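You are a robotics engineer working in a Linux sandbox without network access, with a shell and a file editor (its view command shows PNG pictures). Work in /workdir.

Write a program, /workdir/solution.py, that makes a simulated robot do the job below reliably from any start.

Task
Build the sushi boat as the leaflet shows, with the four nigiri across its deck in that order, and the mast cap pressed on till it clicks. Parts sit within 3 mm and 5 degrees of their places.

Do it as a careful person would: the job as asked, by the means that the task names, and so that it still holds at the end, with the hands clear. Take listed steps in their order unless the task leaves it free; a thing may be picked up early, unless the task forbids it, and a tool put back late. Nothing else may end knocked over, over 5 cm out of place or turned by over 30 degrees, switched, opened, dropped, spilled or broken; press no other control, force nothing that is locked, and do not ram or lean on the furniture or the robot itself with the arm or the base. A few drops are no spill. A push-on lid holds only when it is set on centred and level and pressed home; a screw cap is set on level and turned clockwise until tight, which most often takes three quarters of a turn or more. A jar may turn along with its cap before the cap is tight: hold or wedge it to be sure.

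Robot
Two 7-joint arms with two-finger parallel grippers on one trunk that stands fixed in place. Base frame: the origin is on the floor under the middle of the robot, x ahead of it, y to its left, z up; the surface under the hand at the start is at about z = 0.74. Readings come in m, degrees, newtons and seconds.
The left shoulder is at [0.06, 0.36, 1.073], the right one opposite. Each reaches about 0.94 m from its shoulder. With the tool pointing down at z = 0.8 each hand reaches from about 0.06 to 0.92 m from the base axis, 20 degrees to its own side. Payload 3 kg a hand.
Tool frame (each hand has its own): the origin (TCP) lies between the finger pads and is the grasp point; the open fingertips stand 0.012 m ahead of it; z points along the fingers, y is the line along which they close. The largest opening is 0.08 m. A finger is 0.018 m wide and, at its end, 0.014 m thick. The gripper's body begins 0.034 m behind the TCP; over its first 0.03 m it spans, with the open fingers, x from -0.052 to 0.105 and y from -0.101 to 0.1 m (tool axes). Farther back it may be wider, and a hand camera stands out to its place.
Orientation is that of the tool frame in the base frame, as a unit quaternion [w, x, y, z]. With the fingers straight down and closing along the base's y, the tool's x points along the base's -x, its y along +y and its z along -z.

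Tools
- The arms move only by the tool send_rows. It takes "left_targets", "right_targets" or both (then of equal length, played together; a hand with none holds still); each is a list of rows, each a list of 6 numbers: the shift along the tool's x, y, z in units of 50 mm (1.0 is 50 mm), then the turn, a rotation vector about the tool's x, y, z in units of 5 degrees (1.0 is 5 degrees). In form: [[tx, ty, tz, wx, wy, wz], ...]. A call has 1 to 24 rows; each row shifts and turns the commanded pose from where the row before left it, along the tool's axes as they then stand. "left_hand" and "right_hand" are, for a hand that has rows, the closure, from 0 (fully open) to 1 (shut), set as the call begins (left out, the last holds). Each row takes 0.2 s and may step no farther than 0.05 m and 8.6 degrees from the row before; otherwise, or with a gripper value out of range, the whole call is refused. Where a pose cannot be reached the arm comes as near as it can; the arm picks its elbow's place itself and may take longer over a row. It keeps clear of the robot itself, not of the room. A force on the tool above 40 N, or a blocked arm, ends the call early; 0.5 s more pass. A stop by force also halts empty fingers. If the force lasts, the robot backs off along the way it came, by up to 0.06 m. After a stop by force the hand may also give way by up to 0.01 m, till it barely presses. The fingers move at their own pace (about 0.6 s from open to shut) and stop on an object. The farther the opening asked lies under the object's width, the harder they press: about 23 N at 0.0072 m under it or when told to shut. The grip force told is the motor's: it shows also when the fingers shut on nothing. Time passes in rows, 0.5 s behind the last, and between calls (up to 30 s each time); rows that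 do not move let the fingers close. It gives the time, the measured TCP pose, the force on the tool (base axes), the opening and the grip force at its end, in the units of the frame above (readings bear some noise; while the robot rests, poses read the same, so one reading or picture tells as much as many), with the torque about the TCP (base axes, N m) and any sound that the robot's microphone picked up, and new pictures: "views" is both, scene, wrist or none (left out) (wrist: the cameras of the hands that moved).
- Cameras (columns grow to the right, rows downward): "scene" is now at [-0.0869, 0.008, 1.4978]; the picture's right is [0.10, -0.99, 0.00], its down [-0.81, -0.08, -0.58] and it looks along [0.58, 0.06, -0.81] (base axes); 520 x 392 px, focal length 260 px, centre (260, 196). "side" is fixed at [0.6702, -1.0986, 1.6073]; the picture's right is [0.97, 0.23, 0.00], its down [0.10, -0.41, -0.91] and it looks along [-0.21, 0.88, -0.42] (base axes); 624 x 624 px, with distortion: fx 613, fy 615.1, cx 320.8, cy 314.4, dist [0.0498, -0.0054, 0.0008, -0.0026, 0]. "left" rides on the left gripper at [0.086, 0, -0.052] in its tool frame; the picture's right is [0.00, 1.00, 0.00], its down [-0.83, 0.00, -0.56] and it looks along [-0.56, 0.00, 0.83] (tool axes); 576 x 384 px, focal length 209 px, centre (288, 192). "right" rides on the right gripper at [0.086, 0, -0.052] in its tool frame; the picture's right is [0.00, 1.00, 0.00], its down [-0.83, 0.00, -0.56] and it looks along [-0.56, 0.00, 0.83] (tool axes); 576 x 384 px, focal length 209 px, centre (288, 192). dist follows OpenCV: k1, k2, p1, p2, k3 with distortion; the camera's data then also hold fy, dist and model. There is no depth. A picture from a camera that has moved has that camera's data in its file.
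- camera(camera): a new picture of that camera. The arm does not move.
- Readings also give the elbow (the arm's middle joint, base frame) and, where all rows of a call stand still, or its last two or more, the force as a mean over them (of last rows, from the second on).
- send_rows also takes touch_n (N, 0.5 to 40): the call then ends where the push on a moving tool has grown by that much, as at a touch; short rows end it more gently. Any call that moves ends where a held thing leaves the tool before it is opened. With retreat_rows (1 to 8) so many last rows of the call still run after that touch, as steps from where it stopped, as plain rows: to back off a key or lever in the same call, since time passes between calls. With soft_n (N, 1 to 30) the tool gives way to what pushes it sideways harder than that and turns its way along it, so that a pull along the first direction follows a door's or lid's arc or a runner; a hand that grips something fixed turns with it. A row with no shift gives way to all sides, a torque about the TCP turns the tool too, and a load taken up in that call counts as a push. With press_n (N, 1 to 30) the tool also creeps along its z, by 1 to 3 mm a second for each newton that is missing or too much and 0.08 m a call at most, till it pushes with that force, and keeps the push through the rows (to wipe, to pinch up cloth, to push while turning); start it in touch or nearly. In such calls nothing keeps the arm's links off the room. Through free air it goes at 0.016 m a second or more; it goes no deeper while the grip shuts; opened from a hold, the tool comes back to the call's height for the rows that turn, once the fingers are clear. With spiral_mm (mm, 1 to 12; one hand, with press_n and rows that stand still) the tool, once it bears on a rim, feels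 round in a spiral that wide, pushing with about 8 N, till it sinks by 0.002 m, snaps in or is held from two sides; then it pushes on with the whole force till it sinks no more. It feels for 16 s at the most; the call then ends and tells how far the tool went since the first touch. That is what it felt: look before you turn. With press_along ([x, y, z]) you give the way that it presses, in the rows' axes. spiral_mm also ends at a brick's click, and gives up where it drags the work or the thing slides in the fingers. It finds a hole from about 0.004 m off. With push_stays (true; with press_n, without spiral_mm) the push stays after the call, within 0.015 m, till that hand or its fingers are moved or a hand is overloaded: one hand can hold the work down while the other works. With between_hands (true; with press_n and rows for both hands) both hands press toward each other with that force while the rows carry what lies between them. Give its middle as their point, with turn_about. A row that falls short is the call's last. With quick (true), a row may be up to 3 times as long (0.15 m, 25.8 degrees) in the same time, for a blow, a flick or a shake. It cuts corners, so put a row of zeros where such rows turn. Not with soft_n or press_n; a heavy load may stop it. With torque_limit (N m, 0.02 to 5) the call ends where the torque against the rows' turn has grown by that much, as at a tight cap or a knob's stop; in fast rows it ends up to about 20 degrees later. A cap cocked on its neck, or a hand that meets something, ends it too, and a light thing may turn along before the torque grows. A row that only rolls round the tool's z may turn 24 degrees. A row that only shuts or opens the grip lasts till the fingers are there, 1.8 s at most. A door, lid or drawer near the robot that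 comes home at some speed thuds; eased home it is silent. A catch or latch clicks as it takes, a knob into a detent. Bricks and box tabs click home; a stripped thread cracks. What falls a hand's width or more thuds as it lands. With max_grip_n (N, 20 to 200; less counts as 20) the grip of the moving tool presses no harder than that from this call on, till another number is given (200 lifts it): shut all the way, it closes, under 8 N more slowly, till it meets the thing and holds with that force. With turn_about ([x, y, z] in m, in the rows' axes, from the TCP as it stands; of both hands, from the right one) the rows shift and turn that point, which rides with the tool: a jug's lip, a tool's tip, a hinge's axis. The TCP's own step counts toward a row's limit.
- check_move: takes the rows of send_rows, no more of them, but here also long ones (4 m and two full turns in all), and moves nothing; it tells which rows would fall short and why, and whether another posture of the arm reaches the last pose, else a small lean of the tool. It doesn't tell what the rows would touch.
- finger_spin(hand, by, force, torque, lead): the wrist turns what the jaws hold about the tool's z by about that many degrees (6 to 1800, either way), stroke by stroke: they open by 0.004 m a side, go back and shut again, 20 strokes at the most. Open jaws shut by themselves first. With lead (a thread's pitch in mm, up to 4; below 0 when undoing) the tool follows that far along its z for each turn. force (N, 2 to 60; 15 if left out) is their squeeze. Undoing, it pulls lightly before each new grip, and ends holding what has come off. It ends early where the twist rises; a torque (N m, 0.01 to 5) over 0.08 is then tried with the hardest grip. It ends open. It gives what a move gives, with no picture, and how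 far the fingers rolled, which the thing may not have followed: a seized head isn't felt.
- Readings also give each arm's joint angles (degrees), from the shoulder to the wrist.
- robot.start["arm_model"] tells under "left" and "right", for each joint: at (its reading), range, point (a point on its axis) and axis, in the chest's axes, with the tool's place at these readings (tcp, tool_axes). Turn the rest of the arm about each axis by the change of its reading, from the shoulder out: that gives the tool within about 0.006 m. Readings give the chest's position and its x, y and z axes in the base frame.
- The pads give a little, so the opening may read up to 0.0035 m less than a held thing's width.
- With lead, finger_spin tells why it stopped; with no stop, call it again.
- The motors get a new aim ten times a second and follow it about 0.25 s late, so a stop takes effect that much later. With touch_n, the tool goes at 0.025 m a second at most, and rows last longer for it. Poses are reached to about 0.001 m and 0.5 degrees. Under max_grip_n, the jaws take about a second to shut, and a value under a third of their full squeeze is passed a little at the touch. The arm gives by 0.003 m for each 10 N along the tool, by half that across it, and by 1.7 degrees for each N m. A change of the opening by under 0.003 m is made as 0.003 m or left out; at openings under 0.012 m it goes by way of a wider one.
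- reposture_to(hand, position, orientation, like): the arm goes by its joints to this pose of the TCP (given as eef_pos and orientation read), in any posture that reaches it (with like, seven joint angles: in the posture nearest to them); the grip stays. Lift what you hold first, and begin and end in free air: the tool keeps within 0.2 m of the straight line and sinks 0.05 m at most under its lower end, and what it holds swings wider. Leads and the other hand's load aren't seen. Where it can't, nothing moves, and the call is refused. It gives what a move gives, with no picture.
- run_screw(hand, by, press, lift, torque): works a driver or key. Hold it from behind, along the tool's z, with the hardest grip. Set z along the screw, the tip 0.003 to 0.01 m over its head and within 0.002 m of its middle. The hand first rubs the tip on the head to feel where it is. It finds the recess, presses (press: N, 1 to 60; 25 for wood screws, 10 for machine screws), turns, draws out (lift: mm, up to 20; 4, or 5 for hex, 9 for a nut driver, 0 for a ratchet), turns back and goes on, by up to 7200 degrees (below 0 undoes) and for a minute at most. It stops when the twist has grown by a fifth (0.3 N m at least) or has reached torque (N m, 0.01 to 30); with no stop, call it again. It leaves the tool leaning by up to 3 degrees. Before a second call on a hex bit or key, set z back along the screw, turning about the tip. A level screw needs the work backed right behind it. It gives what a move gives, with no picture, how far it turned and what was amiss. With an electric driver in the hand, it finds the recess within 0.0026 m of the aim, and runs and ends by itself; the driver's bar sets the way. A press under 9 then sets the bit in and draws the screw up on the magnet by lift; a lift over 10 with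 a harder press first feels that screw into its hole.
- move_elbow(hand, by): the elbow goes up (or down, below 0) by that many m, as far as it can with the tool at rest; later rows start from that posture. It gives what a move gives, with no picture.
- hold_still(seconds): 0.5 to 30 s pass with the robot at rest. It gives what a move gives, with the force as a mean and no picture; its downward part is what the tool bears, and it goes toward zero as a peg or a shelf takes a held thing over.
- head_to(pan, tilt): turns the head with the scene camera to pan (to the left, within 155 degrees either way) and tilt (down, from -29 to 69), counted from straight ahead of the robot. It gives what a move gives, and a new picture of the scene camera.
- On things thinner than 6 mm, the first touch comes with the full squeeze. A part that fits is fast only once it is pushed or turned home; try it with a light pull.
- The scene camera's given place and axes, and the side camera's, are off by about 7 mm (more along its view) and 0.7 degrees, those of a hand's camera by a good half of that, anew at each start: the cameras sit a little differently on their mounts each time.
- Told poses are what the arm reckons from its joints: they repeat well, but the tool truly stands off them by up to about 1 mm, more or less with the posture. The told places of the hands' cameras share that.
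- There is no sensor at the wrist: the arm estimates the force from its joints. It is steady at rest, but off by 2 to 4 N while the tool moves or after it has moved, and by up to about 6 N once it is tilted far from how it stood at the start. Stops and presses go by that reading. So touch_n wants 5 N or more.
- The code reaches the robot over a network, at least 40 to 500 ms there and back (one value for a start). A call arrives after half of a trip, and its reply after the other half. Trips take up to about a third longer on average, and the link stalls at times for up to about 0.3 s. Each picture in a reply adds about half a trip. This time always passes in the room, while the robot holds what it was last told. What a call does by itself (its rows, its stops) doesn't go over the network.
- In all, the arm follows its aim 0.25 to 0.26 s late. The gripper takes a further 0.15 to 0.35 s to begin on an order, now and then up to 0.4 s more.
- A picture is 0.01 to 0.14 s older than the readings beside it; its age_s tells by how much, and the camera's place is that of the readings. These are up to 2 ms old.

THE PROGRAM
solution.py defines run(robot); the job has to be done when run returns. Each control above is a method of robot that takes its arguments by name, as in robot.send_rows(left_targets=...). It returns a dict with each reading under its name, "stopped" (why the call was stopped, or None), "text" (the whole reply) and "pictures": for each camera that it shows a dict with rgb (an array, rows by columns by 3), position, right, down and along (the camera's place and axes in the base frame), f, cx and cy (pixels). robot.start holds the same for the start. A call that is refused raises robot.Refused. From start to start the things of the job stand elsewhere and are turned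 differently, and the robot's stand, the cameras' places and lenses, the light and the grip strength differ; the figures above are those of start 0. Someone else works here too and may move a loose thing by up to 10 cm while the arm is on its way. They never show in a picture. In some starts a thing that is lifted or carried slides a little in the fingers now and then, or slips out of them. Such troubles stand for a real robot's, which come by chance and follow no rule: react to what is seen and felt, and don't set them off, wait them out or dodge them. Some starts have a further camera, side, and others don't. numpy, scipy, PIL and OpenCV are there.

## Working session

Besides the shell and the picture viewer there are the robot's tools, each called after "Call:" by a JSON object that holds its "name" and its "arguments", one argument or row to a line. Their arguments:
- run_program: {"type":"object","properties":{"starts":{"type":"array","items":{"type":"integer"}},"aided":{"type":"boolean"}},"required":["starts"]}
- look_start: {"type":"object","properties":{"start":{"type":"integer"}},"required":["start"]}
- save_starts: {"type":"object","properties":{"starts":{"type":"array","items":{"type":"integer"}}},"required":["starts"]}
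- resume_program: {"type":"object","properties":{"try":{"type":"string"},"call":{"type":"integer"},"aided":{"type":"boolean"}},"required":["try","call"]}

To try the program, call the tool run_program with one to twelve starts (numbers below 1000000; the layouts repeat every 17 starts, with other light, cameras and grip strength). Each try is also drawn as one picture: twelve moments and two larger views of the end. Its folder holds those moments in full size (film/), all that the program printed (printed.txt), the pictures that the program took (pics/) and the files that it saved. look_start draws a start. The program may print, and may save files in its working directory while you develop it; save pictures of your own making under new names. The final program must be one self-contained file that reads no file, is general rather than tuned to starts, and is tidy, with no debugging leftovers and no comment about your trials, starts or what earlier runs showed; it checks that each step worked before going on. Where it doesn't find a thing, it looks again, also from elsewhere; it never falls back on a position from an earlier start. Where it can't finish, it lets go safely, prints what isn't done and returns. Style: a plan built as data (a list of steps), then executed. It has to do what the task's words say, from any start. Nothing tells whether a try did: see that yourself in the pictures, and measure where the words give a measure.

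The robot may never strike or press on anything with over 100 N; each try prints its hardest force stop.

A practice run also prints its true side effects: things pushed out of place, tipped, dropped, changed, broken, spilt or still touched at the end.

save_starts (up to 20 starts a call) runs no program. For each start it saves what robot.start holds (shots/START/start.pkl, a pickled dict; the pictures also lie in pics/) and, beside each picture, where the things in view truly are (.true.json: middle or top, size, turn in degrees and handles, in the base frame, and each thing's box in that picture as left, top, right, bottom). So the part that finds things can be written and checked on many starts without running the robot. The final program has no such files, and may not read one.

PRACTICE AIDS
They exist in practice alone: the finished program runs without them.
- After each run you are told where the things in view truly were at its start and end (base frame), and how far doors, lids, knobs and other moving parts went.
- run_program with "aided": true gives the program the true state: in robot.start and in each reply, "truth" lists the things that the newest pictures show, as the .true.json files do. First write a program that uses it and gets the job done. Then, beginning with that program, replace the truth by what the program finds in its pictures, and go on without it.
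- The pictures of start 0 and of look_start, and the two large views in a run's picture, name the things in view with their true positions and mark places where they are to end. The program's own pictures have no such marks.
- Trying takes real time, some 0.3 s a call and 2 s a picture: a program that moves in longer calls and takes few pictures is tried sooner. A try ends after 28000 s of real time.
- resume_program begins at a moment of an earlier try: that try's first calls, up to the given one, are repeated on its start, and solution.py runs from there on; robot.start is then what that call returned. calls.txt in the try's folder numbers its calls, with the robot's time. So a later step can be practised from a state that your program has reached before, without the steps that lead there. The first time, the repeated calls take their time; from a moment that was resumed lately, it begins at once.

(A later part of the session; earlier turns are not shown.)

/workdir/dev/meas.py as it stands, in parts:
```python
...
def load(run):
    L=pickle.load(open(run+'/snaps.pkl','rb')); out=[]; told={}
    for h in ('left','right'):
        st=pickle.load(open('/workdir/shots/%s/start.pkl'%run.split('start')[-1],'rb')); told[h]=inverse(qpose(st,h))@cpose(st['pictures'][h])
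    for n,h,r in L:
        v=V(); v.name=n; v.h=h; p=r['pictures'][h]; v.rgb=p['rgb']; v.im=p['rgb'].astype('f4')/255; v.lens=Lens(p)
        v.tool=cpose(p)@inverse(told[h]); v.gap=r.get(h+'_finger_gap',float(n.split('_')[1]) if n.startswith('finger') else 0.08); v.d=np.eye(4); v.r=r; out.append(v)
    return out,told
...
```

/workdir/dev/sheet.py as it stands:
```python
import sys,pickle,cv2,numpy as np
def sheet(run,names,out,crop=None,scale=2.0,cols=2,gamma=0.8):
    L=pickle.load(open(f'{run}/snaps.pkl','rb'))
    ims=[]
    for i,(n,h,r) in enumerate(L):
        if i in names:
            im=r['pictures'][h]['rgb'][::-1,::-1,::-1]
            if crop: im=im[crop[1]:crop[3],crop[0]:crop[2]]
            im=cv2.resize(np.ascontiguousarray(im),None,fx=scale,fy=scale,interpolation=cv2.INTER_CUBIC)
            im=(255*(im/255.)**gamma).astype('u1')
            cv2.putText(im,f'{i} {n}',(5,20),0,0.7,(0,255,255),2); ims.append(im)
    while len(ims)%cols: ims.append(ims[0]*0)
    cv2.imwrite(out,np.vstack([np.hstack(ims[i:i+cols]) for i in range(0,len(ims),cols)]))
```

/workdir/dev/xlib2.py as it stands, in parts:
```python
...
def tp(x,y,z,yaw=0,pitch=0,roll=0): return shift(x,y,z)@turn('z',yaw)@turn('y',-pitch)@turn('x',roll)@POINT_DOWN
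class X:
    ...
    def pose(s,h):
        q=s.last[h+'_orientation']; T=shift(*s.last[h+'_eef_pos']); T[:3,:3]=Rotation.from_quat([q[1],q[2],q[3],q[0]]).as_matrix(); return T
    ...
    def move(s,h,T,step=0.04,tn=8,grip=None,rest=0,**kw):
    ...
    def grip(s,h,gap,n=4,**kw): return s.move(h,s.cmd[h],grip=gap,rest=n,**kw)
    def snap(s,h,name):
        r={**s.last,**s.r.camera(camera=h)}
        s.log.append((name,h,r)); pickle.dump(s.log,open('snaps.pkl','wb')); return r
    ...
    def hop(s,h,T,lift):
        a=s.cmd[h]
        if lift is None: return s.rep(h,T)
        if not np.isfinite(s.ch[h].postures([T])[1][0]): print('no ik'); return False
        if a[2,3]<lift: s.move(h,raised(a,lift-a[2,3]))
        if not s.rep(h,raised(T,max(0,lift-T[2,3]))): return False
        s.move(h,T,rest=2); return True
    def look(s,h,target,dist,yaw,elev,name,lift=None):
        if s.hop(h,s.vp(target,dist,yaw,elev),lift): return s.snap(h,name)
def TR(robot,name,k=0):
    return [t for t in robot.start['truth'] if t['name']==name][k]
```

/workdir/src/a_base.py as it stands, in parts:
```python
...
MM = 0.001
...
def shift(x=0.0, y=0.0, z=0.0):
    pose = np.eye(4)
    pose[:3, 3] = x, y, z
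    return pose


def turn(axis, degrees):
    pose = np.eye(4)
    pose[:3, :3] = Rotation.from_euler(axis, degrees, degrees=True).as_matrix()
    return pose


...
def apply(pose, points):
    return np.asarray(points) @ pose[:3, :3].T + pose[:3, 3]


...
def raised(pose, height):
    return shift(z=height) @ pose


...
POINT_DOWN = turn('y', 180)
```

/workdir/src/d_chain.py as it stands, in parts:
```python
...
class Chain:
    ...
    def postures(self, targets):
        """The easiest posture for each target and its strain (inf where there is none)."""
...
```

View /workdir/v/a.png

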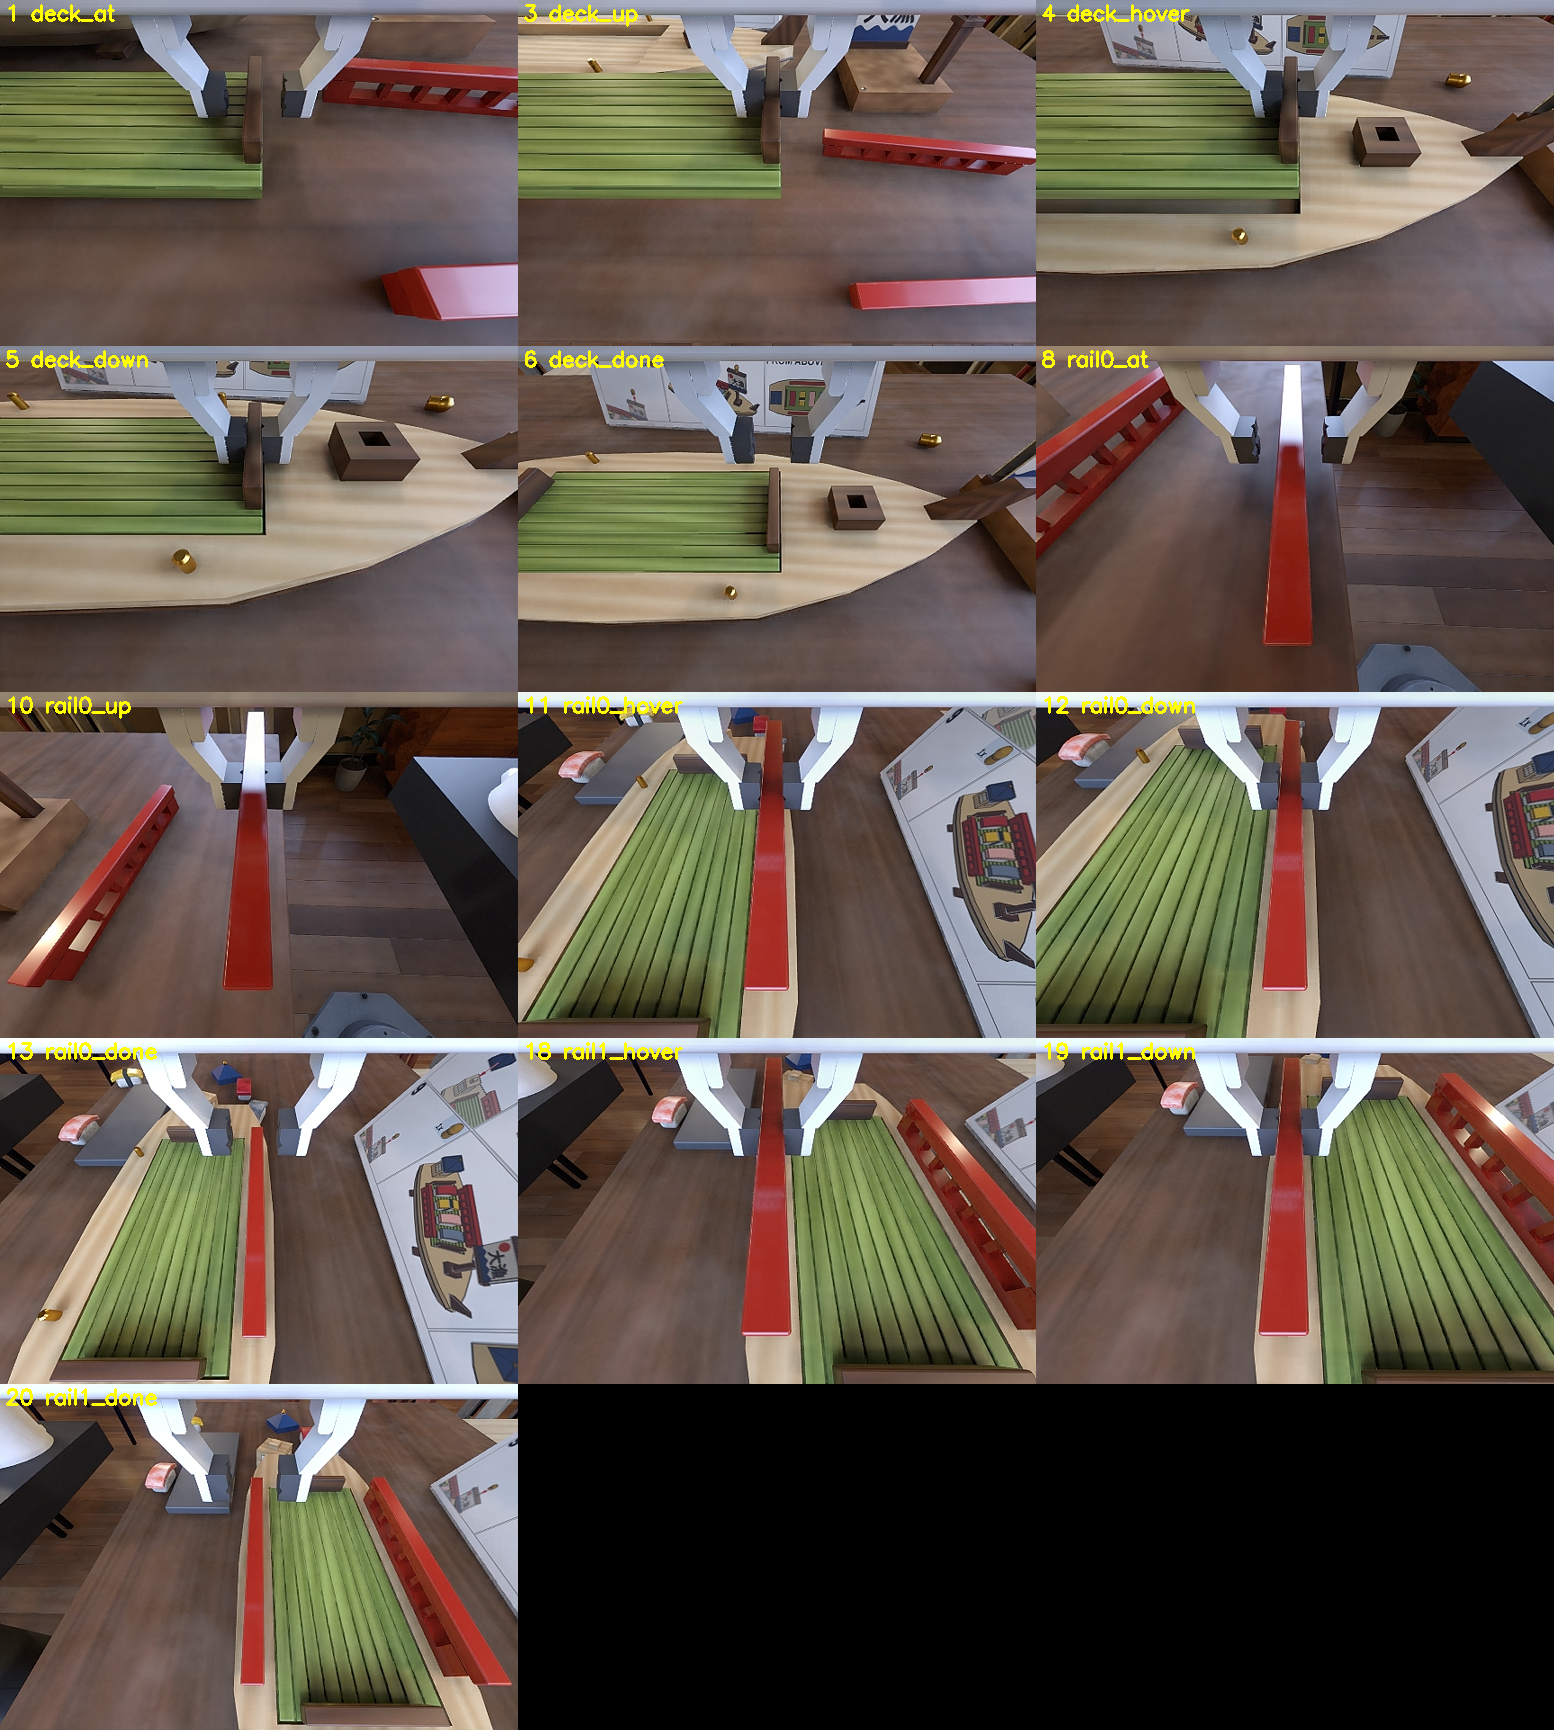

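View /workdir/v/b.png

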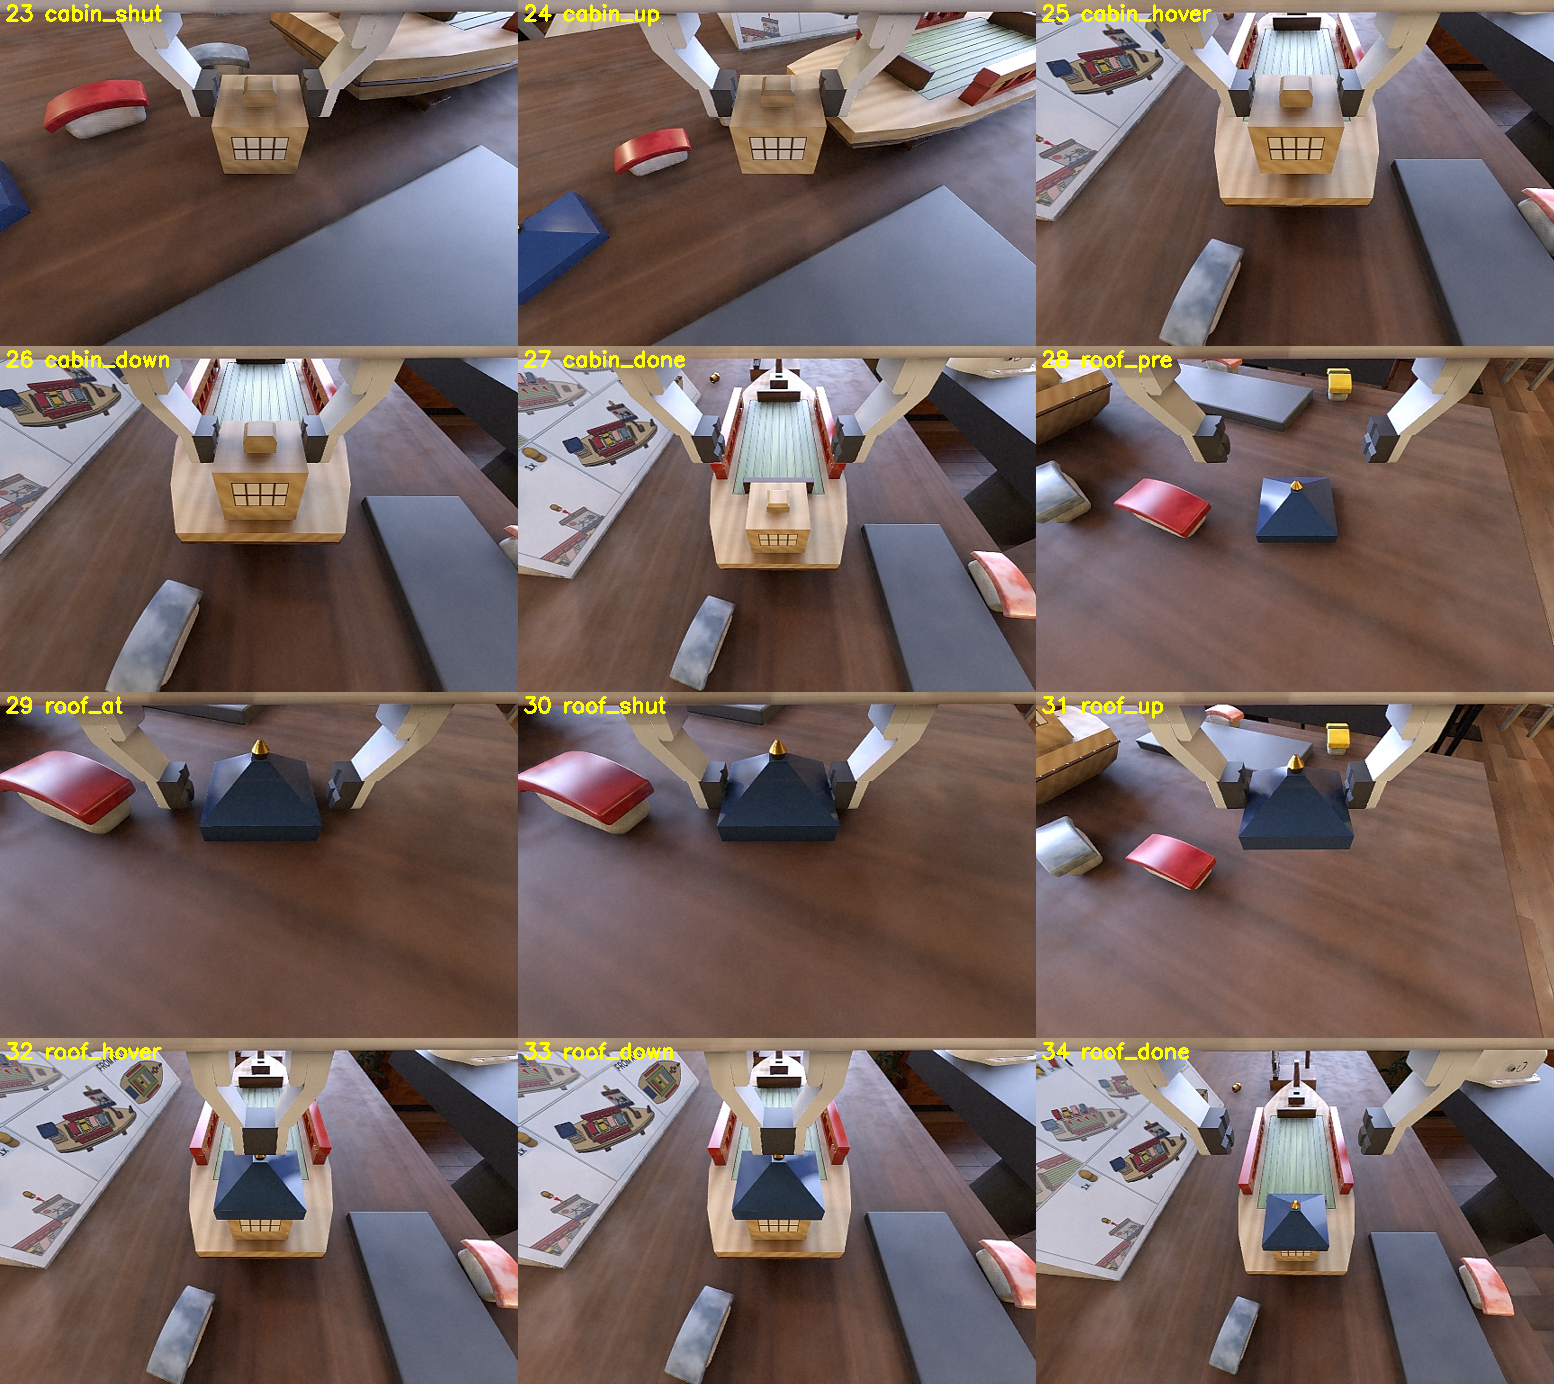

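```bash
cd /workdir; cat > dev/e6.py <<'E'
def OB(robot,name,k=0):
    t=TR(robot,name,k); return shift(t['centre'][0],t['centre'][1],t['foot_top_z'][0]+0.0005)@turn('z',t['yaw'])
def best(x,h,poses):
    c=sum(x.ch[h].postures(P)[1] for P in poses); print('costs',np.round(c,1)); return int(np.argmin(c))
def tail(r):
    print('   TEXT',[l for l in r['text'].split('\n') if not l.startswith(('left_','right_','chest','head','time'))], [k for k in r if not k.startswith(('left_','right_','chest','head'))])
def press(x,h,n,rows=8,**kw):
    r=x.last=x.r.send_rows(**{h+'_targets':[[0]*6]*rows},press_n=n,**kw); tail(r); x.cmd[h]=x.pose(h); print('press',n,r[h+'_eef_pos'],r[h+'_contact_force'],r.get(h+'_mean force'),r['time_s']); return r
def run(robot):
    x=X(robot); H=shift(0.6051,0.0711,0.7912)@turn('z',-90)
    L,R='left','right'
    for dz,kw,g in ((0.0135,dict(max_grip_n=20),0.0),(0.0125,dict(max_grip_n=20),0.0),(0.0135,dict(max_grip_n=200),0.0)):
        A=OB(robot,'cabin roof')@turn('z',-90)@shift(0,0,dz)@POINT_DOWN
        x.hop(L,raised(A,0.05),0.85); x.grip(L,0.07); x.move(L,A,rest=2); x.grip(L,g,n=8,**kw); x.snap(L,'roof_shut')
        x.move(L,raised(A,0.012),rest=2); x.snap(L,'roof_up'); x.grip(L,None,n=20); x.snap(L,'roof_wait'); x.move(L,raised(A,-0.005),touch_n=5); x.grip(L,0.07); x.move(L,raised(A,0.05))
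    x.hop(L,tp(0.40,0.45,1.0),1.0)
    h=R
    q=(0,90,180,270); G=shift(0,0,0.156)@POINT_DOWN
    opts=[(OB(robot,'boat mast')@turn('z',a)@G,H@shift(0.160,0,0)@turn('z',b)@G) for a in q for b in q]
    A,B=opts[best(x,h,[[o[0] for o in opts],[o[1] for o in opts]])]
    x.hop(h,raised(A,0.05),1.0); x.grip(h,0.03); x.snap(h,'mast_pre'); x.move(h,A,rest=2); x.grip(h,0,n=6); x.snap(h,'mast_shut')
    x.move(h,raised(A,0.06),rest=2,step=0.02); x.snap(h,'mast_up')
    x.hop(h,raised(B,0.03),1.02); x.snap(h,'mast_hover')
    x.look(L,apply(H,[0.16,0,0.03]),0.14,-60,25,'mast_foot',lift=0.98); x.hop(L,tp(0.40,0.45,1.0),1.0)
    r=x.move(h,raised(B,-0.03),step=0.005,touch_n=6); tail(r); x.snap(h,'mast_down'); print('rel',(x.pose(h)-B)[:3,3]/MM)
    press(x,h,12,rows=15); print('rel',(x.pose(h)-B)[:3,3]/MM); foot=(x.pose(h)-B)[2,3]
    x.grip(h,0.03); x.move(h,raised(x.cmd[h],0.06),rest=2); x.snap(h,'mast_done')
    G=shift(0,0,0.083)@POINT_DOWN
    opts=[(OB(robot,'boat sail')@turn('z',a)@G,H@shift(0.160,0,foot+0.1805)@turn('z',b)@G) for a in (0,180) for b in (0,180)]
    A,B=opts[best(x,h,[[o[0] for o in opts],[o[1] for o in opts]])]
    x.hop(h,raised(A,0.05),1.05); x.grip(h,0.035); x.snap(h,'sail_pre'); x.move(h,A,rest=2); x.grip(h,0,n=6); x.snap(h,'sail_shut')
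    x.move(h,raised(A,0.10),rest=2,step=0.02); x.snap(h,'sail_up')
    x.hop(h,raised(B,0.012)@shift(y=0.03),1.10); x.snap(h,'sail_side'); x.move(h,raised(B,0.012),rest=2); x.snap(h,'sail_hover')
    r=x.move(h,raised(B,-0.115),step=0.01,touch_n=6); tail(r); x.snap(h,'sail_down'); print('rel',(x.pose(h)-B)[:3,3]/MM)
    press(x,h,10,rows=15); print('rel',(x.pose(h)-B)[:3,3]/MM)
    x.grip(h,0.035); x.move(h,raised(x.cmd[h],0.06),rest=2); x.snap(h,'sail_done')
    for yw in (0,90): x.look(h,apply(H,[0.16,0,foot+0.17]),0.16,yw,50,'top%d'%yw,lift=1.05)
    x.look(h,[0.66,-0.297,0.8],0.2,0,50,'post',lift=1.05)
E
cat src/a_base.py src/d_chain.py dev/xlib2.py dev/e6.py > solution.py
```

```text
(no output)
```

Call:
{"name": "run_program", "arguments": {
  "starts": [2],
  "aided": true
}}

```text
start 2: the program ran to its end; ended at 147 s after 100 calls; force stops 0; side effects: none; picture: runs/008_start2/film.png
truly, at the start (base frame, m): boat hull middle [0.605, 0.024, 0.782], turned -90.0 degrees; bamboo deck middle [0.458, -0.065, 0.754], turned -90.0 degrees; boat cabin middle [0.571, 0.301, 0.763], turned 154.0 degrees; cabin roof middle [0.597, 0.471, 0.756], turned 114.0 degrees; boat railing middle [0.376, -0.298, 0.752], turned 92.0 degrees; boat railing middle [0.482, -0.296, 0.752], turned 82.0 degrees; boat mast middle [0.575, -0.335, 0.834], turned -90.0 degrees; boat sail middle [0.66, -0.297, 0.809], turned -90.0 degrees; tuna nigiri middle [0.641, 0.39, 0.753], turned 1.0 degrees; omelette nigiri middle [0.393, 0.44, 0.753], turned -70.0 degrees; prawn nigiri middle [0.393, 0.254, 0.753], turned 176.0 degrees; mackerel nigiri middle [0.664, 0.3, 0.753], turned -16.0 degrees; mast cap middle [0.765, -0.254, 0.749], turned 61.0 degrees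; sushi slate middle [0.46, 0.3, 0.746], turned -90.0 degrees; sushi boat leaflet middle [0.897, 0.031, 0.873], turned -95.0 degrees
truly, at the end (base frame, m): boat hull middle [0.605, 0.024, 0.782], turned -90.0 degrees; bamboo deck middle [0.458, -0.065, 0.754], turned -90.0 degrees; boat cabin middle [0.571, 0.301, 0.763], turned 154.0 degrees; cabin roof middle [0.598, 0.471, 0.756], turned 114.0 degrees; boat railing middle [0.376, -0.298, 0.752], turned 92.0 degrees; boat railing middle [0.482, -0.296, 0.752], turned 82.0 degrees; boat mast middle [0.605, -0.09, 0.87], turned -90.0 degrees; boat sail middle [0.606, -0.089, 0.903], turned -90.0 degrees; tuna nigiri middle [0.641, 0.39, 0.753], turned 1.0 degrees; omelette nigiri middle [0.393, 0.44, 0.753], turned -70.0 degrees; prawn nigiri middle [0.393, 0.254, 0.753], turned 176.0 degrees; mackerel nigiri middle [0.664, 0.3, 0.753], turned -16.0 degrees; mast cap middle [0.765, -0.254, 0.749], turned 61.0 degrees; sushi slate middle [0.46, 0.3, 0.746], turned -90.0 degrees; sushi boat leaflet middle [0.897, 0.031, 0.873], turned -95.0 degrees
1  ] [0. 0. 0.] 0.2 F [0.6, 0.1, 0.0] gap 0.0137 44.7 None 112.1 
rep right [ 0.575 -0.089  1.1  ] [ 0.2  0.1 -0.4 -0.  -0.2 -0.2] [-1. -0.  1.  0. -0.  0. -0.] None 114.3
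move right [ 0.5751 -0.0889  1.0555] [ 0.3  0.  -0.1] 0.23 F [1.4, -1.4, 0.6] gap 0.0137 44.8 None 116.4 
move right [ 0.6051 -0.0889  1.0555] [ 0.1  0.3 -0.5] 0.23 F [0.6, -0.6, 1.6] gap 0.0137 45.2 None 117.8 
move right [ 0.6051 -0.0889  0.9285] [ 0.7 -0.2 14.9] 0.16 F [0.6, 0.6, 0.3] gap 0.0137 44.9 stopped in row 13 (right hand): the force on the tool changed by as much as was asked; the commanded pose now lies on the row's line, as far along as the tool got 123.4 
   TEXT ["right joints allow a turn about the tool's z of: [190.0, -150.0]", "stopped in row 13 (right hand): the force on the tool changed by as much as was asked; the commanded pose now lies on the row's line, as far along as the tool got"] ['stopped', 'text', 'time_s', "right joints allow a turn about the tool's z of", 'stopped in row 13 (right hand)', 'truth', 'pictures']
rel [   0.7   -0.2 -100.1]
   TEXT ["right joints allow a turn about the tool's z of: [190.0, -180.0]"] ['stopped', 'text', 'time_s', "right joints allow a turn about the tool's z of", 'truth', 'pictures']
press 10 [0.6061, -0.0887, 0.9431] [-0.7, -1.3, 10.6] [-0.17, -0.86, 9.33] 127.2
rel [   1.     0.2 -100.4]
move right [ 0.6061 -0.0887  0.9431] [ 0.  -0.1  0.3] 0.11 F [0.5, -1.0, -0.8] gap 0.0346 0.1 None 129.6 
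move right [ 0.6061 -0.0887  1.0031] [-1.2 -0.1 -6.1] 0.11 F [1.0, 0.3, -0.3] gap 0.0346 0.0 None 131.0 
move right [ 0.6061 -0.0887  1.05  ] [-1.1 -0.2 -5.6] 0.11 F [0.1, -0.2, -0.3] gap 0.0346 0.1 None 132.2 
rep right [ 0.593 -0.089  1.05 ] [-0.2 -0.4  0.5  0.2 -0.  -0.1] [ 3.  0. -3. -0.  0.  0. -0.] None 135.1
move right [ 0.5931 -0.0889  1.0295] [-0.1 -0.2  0.4] 0.33 F [0.5, 1.1, 0.3] gap 0.0346 0.1 None 136.3 
move right [ 0.5931 -0.0889  1.05  ] [ 0.  -0.3 -0.3] 0.33 F [-0.9, -0.2, 0.2] gap 0.0346 0.1 None 137.3 
rep right [ 0.605 -0.101  1.05 ] [-0.5 -0.7  0.4 -0.2  0.3 -0.1] [-3.  0.  3. -0. -1.  0.  1.] None 140.4
move right [ 0.6051 -0.1009  1.0295] [ 0.3  0.  -0.3] 0.33 F [0.2, -0.3, 0.4] gap 0.0346 0.0 None 141.6 
move right [ 0.6051 -0.1009  1.05  ] [ 0.2  0.2 -0.5] 0.33 F [0.8, 0.3, -0.7] gap 0.0346 0.1 None 142.6 
rep right [ 0.622 -0.297  1.05 ] [-0.1  0.  -0.2 -0.2  0.1  0.1] [ 7.  0. -7. -0.  1.  0. -0.] None 145.2
move right [ 0.6223 -0.297   0.9102] [-0.2 -0.4  0.6] 0.24 F [0.4, -1.1, 0.3] gap 0.0346 0.1 None 146.9
```

```bash
cd /workdir; cat runs/008_start2/printed.txt | cut -c1-330
```

```text
rep left [0.597 0.471 0.85 ] [ 0.2  0.1 -0.4  0.3  0.1 -0.1] [-0. -0.  0.  0.  1.  0. -0.] None 1.7
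move left [0.597 0.471 0.804] [-0.3 -0.1 -0.4] 0.23 F [-0.4, 0.4, 0.3] gap 0.0799 0.1 None 3.1 
move left [0.597 0.471 0.804] [-0.4 -0.2 -0.2] 0.23 F [-0.5, 0.4, 0.3] gap 0.0698 0.0 None 5.1 
move left [0.597 0.471 0.754] [-0.2  0.4 -0.2] 0.23 F [-1.1, 0.3, 0.6] gap 0.0698 0.1 None 6.5 
move left [0.597 0.471 0.754] [-0.2  0.4  0. ] 0.23 F [-1.0, 0.3, 0.7] gap 0.0536 16.6 None 9.9 
move left [0.597 0.471 0.766] [-0.1  0.8 -0.3] 0.23 F [-1.5, 0.6, -1.4] gap 0.0536 17.1 None 11.3 
move left [0.597 0.471 0.766] [-0.1  0.8 -0.4] 0.23 F [-1.5, 0.5, -1.5] gap 0.0536 17.1 None 16.2 
move left [0.597 0.471 0.749] [0.7 0.2 4.5] 0.23 F [-1.6, -0.9, 0.9] gap 0.0536 16.8 stopped in row 1 (left hand): the force on the tool changed by as much as was asked; the commanded pose now lies on the row's line, as far along as the tool got 17.8 
move left [0.5977 0.4712 0.7535] [-1.  -0.4  0. ] 0.0 F [-0.9, -0.7, 1.2] gap 0.0695 0.2 None 19.8 
move left [0.597 0.471 0.804] [-0.9 -0.7 -0.4] 0.36 F [-1.4, 1.0, -0.8] gap 0.0695 0.0 None 20.8 
move left [0.597 0.471 0.85 ] [-0.8 -0.4 -0.4] 0.36 F [-0.8, 0.8, -0.4] gap 0.0695 0.0 None 21.8 
rep left [0.597 0.471 0.85 ] [ 0.   0.   0.1 -0.4  0.  -0. ] [ 1.  0. -1. -0.  0.  0. -0.] None 22.7
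move left [0.597 0.471 0.803] [ 0.   0.3 -0.1] 0.36 F [-0.2, 0.2, 0.1] gap 0.0695 0.0 None 24.1 
move left [0.597 0.471 0.803] [0.  0.3 0. ] 0.36 F [-0.2, 0.0, 0.1] gap 0.0695 0.0 None 25.7 
move left [0.597 0.471 0.753] [ 0.2  0.1 -0.1] 0.36 F [-0.5, -0.1, 0.5] gap 0.0695 0.0 None 27.1 
move left [0.597 0.471 0.753] [0.1 0.6 0.1] 0.23 F [-0.9, -0.1, 0.0] gap 0.0536 16.1 None 30.5 
move left [0.597 0.471 0.765] [-0.4  0.6 -0.3] 0.23 F [-0.8, -0.1, -0.6] gap 0.0536 16.8 None 31.8 
move left [0.597 0.471 0.765] [-0.3  0.6 -0.3] 0.23 F [-0.8, -0.1, -0.7] gap 0.0536 16.3 None 36.8 
move left [0.597 0.471 0.748] [0.3 0.1 4.8] 0.23 F [-0.7, -0.9, 1.4] gap 0.0536 16.9 stopped in row 1 (left hand): the force on the tool changed by as much as was asked; the commanded pose now lies on the row's line, as far along as the tool got 38.3 
move left [0.5973 0.4711 0.7528] [ 0.  -0.1  0. ] 0.0 F [-0.7, -1.0, 1.5] gap 0.0695 0.0 None 40.3 
move left [0.597 0.471 0.803] [-0.8  0.   0.2] 0.32 F [-1.0, 1.0, -0.6] gap 0.0695 0.1 None 41.3 
move left [0.597 0.471 0.85 ] [-0.8 -0.5 -0.2] 0.32 F [-0.1, 1.2, -0.8] gap 0.0695 0.1 None 42.3 
rep left [0.597 0.471 0.85 ] [-0.3 -0.1  0.  -0.3  0.2 -0. ] [ 2.  0. -2. -0.  1.  0. -0.] None 43.2
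move left [0.597 0.471 0.804] [-0.5 -0.5 -0.2] 0.32 F [-0.6, -0.2, -0.1] gap 0.0695 0.0 None 44.6 
move left [0.597 0.471 0.804] [-0.6 -0.5 -0.1] 0.32 F [-0.7, -0.4, -0.1] gap 0.0695 0.2 None 46.2 
move left [0.597 0.471 0.754] [-0.2 -0.4 -0.1] 0.32 F [-1.0, 0.5, -0.5] gap 0.0695 0.0 None 47.6 
move left [0.597 0.471 0.754] [-0.6 -0.1 -0.1] 0.16 F [-0.4, 0.0, -0.2] gap 0.0533 44.8 None 50.4 
move left [0.597 0.471 0.766] [-0.1  0.1 -0.4] 0.16 F [-1.1, 0.7, -1.4] gap 0.0533 45.0 None 51.7 
move left [0.597 0.471 0.766] [-0.1  0.1 -0.4] 0.16 F [-1.1, 0.6, -1.4] gap 0.0533 45.3 None 56.7 
move left [0.597 0.471 0.749] [0.4 0.2 4.9] 0.19 F [-1.0, 1.4, 0.8] gap 0.0533 45.1 stopped in row 1 (left hand): the force on the tool changed by as much as was asked; the commanded pose now lies on the row's line, as far along as the tool got 58.3 
move left [0.5974 0.4712 0.7539] [ 0.1 -0.1  0. ] 0.0 F [-1.0, 1.4, 1.0] gap 0.0702 0.1 None 60.1 
move left [0.597 0.471 0.804] [-1.  -0.5 -0.4] 0.16 F [-0.6, 0.4, -0.3] gap 0.0702 0.1 None 61.1 
move left [0.597 0.471 1.   ] [-1.1 -0.8 -0.4] 0.19 F [-0.8, -0.2, -0.9] gap 0.0702 0.1 None 62.7 
rep left [0.4  0.45 1.  ] [ 0.7  0.   0.4 -0.2 -0.2  0. ] [ 2. -0. -2.  0. -1. -0.  1.] None 64.5
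move left [0.4  0.45 1.  ] [-0.3  0.  -0.4] 0.11 F [-0.8, -0.1, -0.1] gap 0.0702 0.1 None 65.7 
costs [1.  0.  0.  0.  0.9 0.  0.  0.  0.9 0.  0.  0.  0.9 0.  0.  0. ]
rep right [ 0.575 -0.335  1.   ] [ 0.4  0.4 -0.4  0.   0.   0.1] [ 1.  0. -1. -0. -0.  0.  0.] None 71.2
move right [ 0.575  -0.335   0.9505] [-0.1  0.2  0.5] 0.16 F [-0.1, -0.4, 0.8] gap 0.0799 0.1 None 72.6 
move right [ 0.575  -0.335   0.9505] [-0.2  0.3  0.5] 0.16 F [-0.2, -0.4, 0.8] gap 0.0295 0.0 None 74.6 
move right [ 0.575  -0.335   0.9005] [ 0.2  0.2 -0.2] 0.16 F [0.1, 1.2, 0.0] gap 0.0295 0.1 None 76.1 
move right [ 0.575  -0.335   0.9005] [ 0.2  0.3 -0.2] 0.16 F [0.1, 1.2, 0.0] gap 0.0079 44.3 None 78.5 
move right [ 0.575  -0.335   0.9605] [-0.1  0.2 -0.1] 0.16 F [0.2, -0.5, -0.2] gap 0.0079 44.7 None 80.3 
move right [ 0.575 -0.335  1.02 ] [-0.5  0.3 -0.2] 0.16 F [0.5, 0.5, -1.4] gap 0.0079 45.4 None 81.4 
rep right [ 0.605 -0.089  1.02 ] [-0.4 -0.9  0.1 -0.1  0.   0. ] [-1. -0.  1.  0. -0. -0.  0.] None 82.9
move right [ 0.6051 -0.0889  0.9772] [ 0.   0.3 -0.5] 0.16 F [0.2, -0.9, 0.4] gap 0.0079 44.9 None 84.3 
refused it found no way there; nothing moved
rep left [0.4  0.45 1.  ] [ 0.2 -0.2  0.3 -0.1  0.   0. ] [ 2. -0. -2.  0. -1. -0.  1.] None 85.4
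move left [0.4  0.45 1.  ] [-0.2 -0.2 -0.3] 0.11 F [-0.7, -0.3, -0.5] gap 0.0702 0.1 None 86.6 
move right [ 0.6051 -0.0889  0.9172] [ 0.3 -0.4 19. ] 0.26 F [0.7, -1.0, 0.0] gap 0.0079 45.0 stopped in row 11 (right hand): the force on the tool changed by as much as was asked; the commanded pose now lies on the row's line, as far along as the tool got 89.5 
   TEXT ["right joints allow a turn about the tool's z of: [310.0, -60.0]", "stopped in row 11 (right hand): the force on the tool changed by as much as was asked; the commanded pose now lies on the row's line, as far along as the tool got"] ['stopped', 'text', 'time_s', "right joints allow a turn about the tool's z of", 'stoppe
rel [  0.3  -0.4 -11. ]
   TEXT ["right joints allow a turn about the tool's z of: [310.0, -60.0]"] ['stopped', 'text', 'time_s', "right joints allow a turn about the tool's z of", 'truth', 'pictures']
press 12 [0.6063, -0.0886, 0.936] [0.9, -1.8, 12.9] [0.45, -1.76, 11.39] 93.2
rel [  1.2   0.3 -11.2]
move right [ 0.6063 -0.0886  0.936 ] [ 0.  -0.3  0.1] 0.26 F [0.5, -0.7, 0.1] gap 0.0299 0.0 None 95.7 
move right [ 0.6063 -0.0886  0.996 ] [-0.8 -0.7 -7.5] 0.49 F [0.8, -0.6, -0.4] gap 0.0299 0.0 None 97.1 
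costs [1.2 0.  1.2 0. ]
move right [ 0.6063 -0.0886  1.05  ] [-0.5 -1.2 -7. ] 0.49 F [-1.4, -1.0, -1.1] gap 0.0299 0.0 None 98.2 
rep right [ 0.66  -0.297  1.05 ] [ 0.6 -0.3 -0.2  0.  -0.2  0.1] [ 2. -0. -2. -0.  0.  0. -0.] None 100.7
move right [ 0.66   -0.297   0.8995] [0. 0. 0.] 0.23 F [-0.4, -0.5, -1.1] gap 0.0299 0.1 None 102.5 
move right [ 0.66   -0.297   0.8995] [-0.1 -0.1  0.1] 0.23 F [-0.5, -0.5, -1.1] gap 0.0349 0.1 None 104.3 
move right [ 0.66   -0.297   0.8495] [ 0.1  0.1 -0.3] 0.23 F [0.5, -0.4, 0.6] gap 0.0349 0.1 None 105.8 
move right [ 0.66   -0.297   0.8495] [ 0.   0.1 -0.3] 0.23 F [0.4, -0.3, 0.6] gap 0.0137 44.6 None 108.2 
move right [ 0.66   -0.297   0.9495] [-0.8  0.1  0.1] 0.23 F [-0.8, 0.2, -1.2] gap 0.0137 44.9 None 110.4 
move right [ 0.66  -0.297  1.1  ] [0. 0. 0.] 0.2 F [0.6, 0.1, 0.0] gap 0.0137 44.7 None 112.1 
rep right [ 0.575 -0.089  1.1  ] [ 0.2  0.1 -0.4 -0.  -0.2 -0.2] [-1. -0.  1.  0. -0.  0. -0.] None 114.3
move right [ 0.5751 -0.0889  1.0555] [ 0.3  0.  -0.1] 0.23 F [1.4, -1.4, 0.6] gap 0.0137 44.8 None 116.4 
move right [ 0.6051 -0.0889  1.0555] [ 0.1  0.3 -0.5] 0.23 F [0.6, -0.6, 1.6] gap 0.0137 45.2 None 117.8 
move right [ 0.6051 -0.0889  0.9285] [ 0.7 -0.2 14.9] 0.16 F [0.6, 0.6, 0.3] gap 0.0137 44.9 stopped in row 13 (right hand): the force on the tool changed by as much as was asked; the commanded pose now lies on the row's line, as far along as the tool got 123.4 
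   TEXT ["right joints allow a turn about the tool's z of: [190.0, -150.0]", "stopped in row 13 (right hand): the force on the tool changed by as much as was asked; the commanded pose now lies on the row's line, as far along as the tool got"] ['stopped', 'text', 'time_s', "right joints allow a turn about the tool's z of", 'stopp
rel [   0.7   -0.2 -100.1]
   TEXT ["right joints allow a turn about the tool's z of: [190.0, -180.0]"] ['stopped', 'text', 'time_s', "right joints allow a turn about the tool's z of", 'truth', 'pictures']
press 10 [0.6061, -0.0887, 0.9431] [-0.7, -1.3, 10.6] [-0.17, -0.86, 9.33] 127.2
rel [   1.     0.2 -100.4]
move right [ 0.6061 -0.0887  0.9431] [ 0.  -0.1  0.3] 0.11 F [0.5, -1.0, -0.8] gap 0.0346 0.1 None 129.6 
move right [ 0.6061 -0.0887  1.0031] [-1.2 -0.1 -6.1] 0.11 F [1.0, 0.3, -0.3] gap 0.0346 0.0 None 131.0 
move right [ 0.6061 -0.0887  1.05  ] [-1.1 -0.2 -5.6] 0.11 F [0.1, -0.2, -0.3] gap 0.0346 0.1 None 132.2 
rep right [ 0.593 -0.089  1.05 ] [-0.2 -0.4  0.5  0.2 -0.  -0.1] [ 3.  0. -3. -0.  0.  0. -0.] None 135.1
move right [ 0.5931 -0.0889  1.0295] [-0.1 -0.2  0.4] 0.33 F [0.5, 1.1, 0.3] gap 0.0346 0.1 None 136.3 
move right [ 0.5931 -0.0889  1.05  ] [ 0.  -0.3 -0.3] 0.33 F [-0.9, -0.2, 0.2] gap 0.0346 0.1 None 137.3 
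rep right [ 0.605 -0.101  1.05 ] [-0.5 -0.7  0.4 -0.2  0.3 -0.1] [-3.  0.  3. -0. -1.  0.  1.] None 140.4
move right [ 0.6051 -0.1009  1.0295] [ 0.3  0.  -0.3] 0.33 F [0.2, -0.3, 0.4] gap 0.0346 0.0 None 141.6 
move right [ 0.6051 -0.1009  1.05  ] [ 0.2  0.2 -0.5] 0.33 F [0.8, 0.3, -0.7] gap 0.0346 0.1 None 142.6 
rep right [ 0.622 -0.297  1.05 ] [-0.1  0.  -0.2 -0.2  0.1  0.1] [ 7.  0. -7. -0.  1.  0. -0.] None 145.2
move right [ 0.6223 -0.297   0.9102] [-0.2 -0.4  0.6] 0.24 F [0.4, -1.1, 0.3] gap 0.0346 0.1 None 146.9 
```

```bash
cd /workdir; tail -3 runs/008_start2/calls.txt | cut -c1-200; python3 - <<'E'
exec(open('dev/sheet.py').read())
L=pickle.load(open('runs/008_start2/snaps.pkl','rb'))
print([(i,n) for i,(n,h,r) in enumerate(L)])
sheet('runs/008_start2',[9,11,12,13,15,17,18,19,21,22,23,24],'v/a.png',scale=0.95,cols=3)
E
```

```text
97 145.2 s reposture_to
98 146.9 s send_rows
99 147.0 s camera
[(0, 'roof_shut'), (1, 'roof_up'), (2, 'roof_wait'), (3, 'roof_shut'), (4, 'roof_up'), (5, 'roof_wait'), (6, 'roof_shut'), (7, 'roof_up'), (8, 'roof_wait'), (9, 'mast_pre'), (10, 'mast_shut'), (11, 'mast_up'), (12, 'mast_hover'), (13, 'mast_down'), (14, 'mast_done'), (15, 'sail_pre'), (16, 'sail_shut'), (17, 'sail_up'), (18, 'sail_side'), (19, 'sail_hover'), (20, 'sail_down'), (21, 'sail_done'), (22, 'top0'), (23, 'top90'), (24, 'post')]
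```

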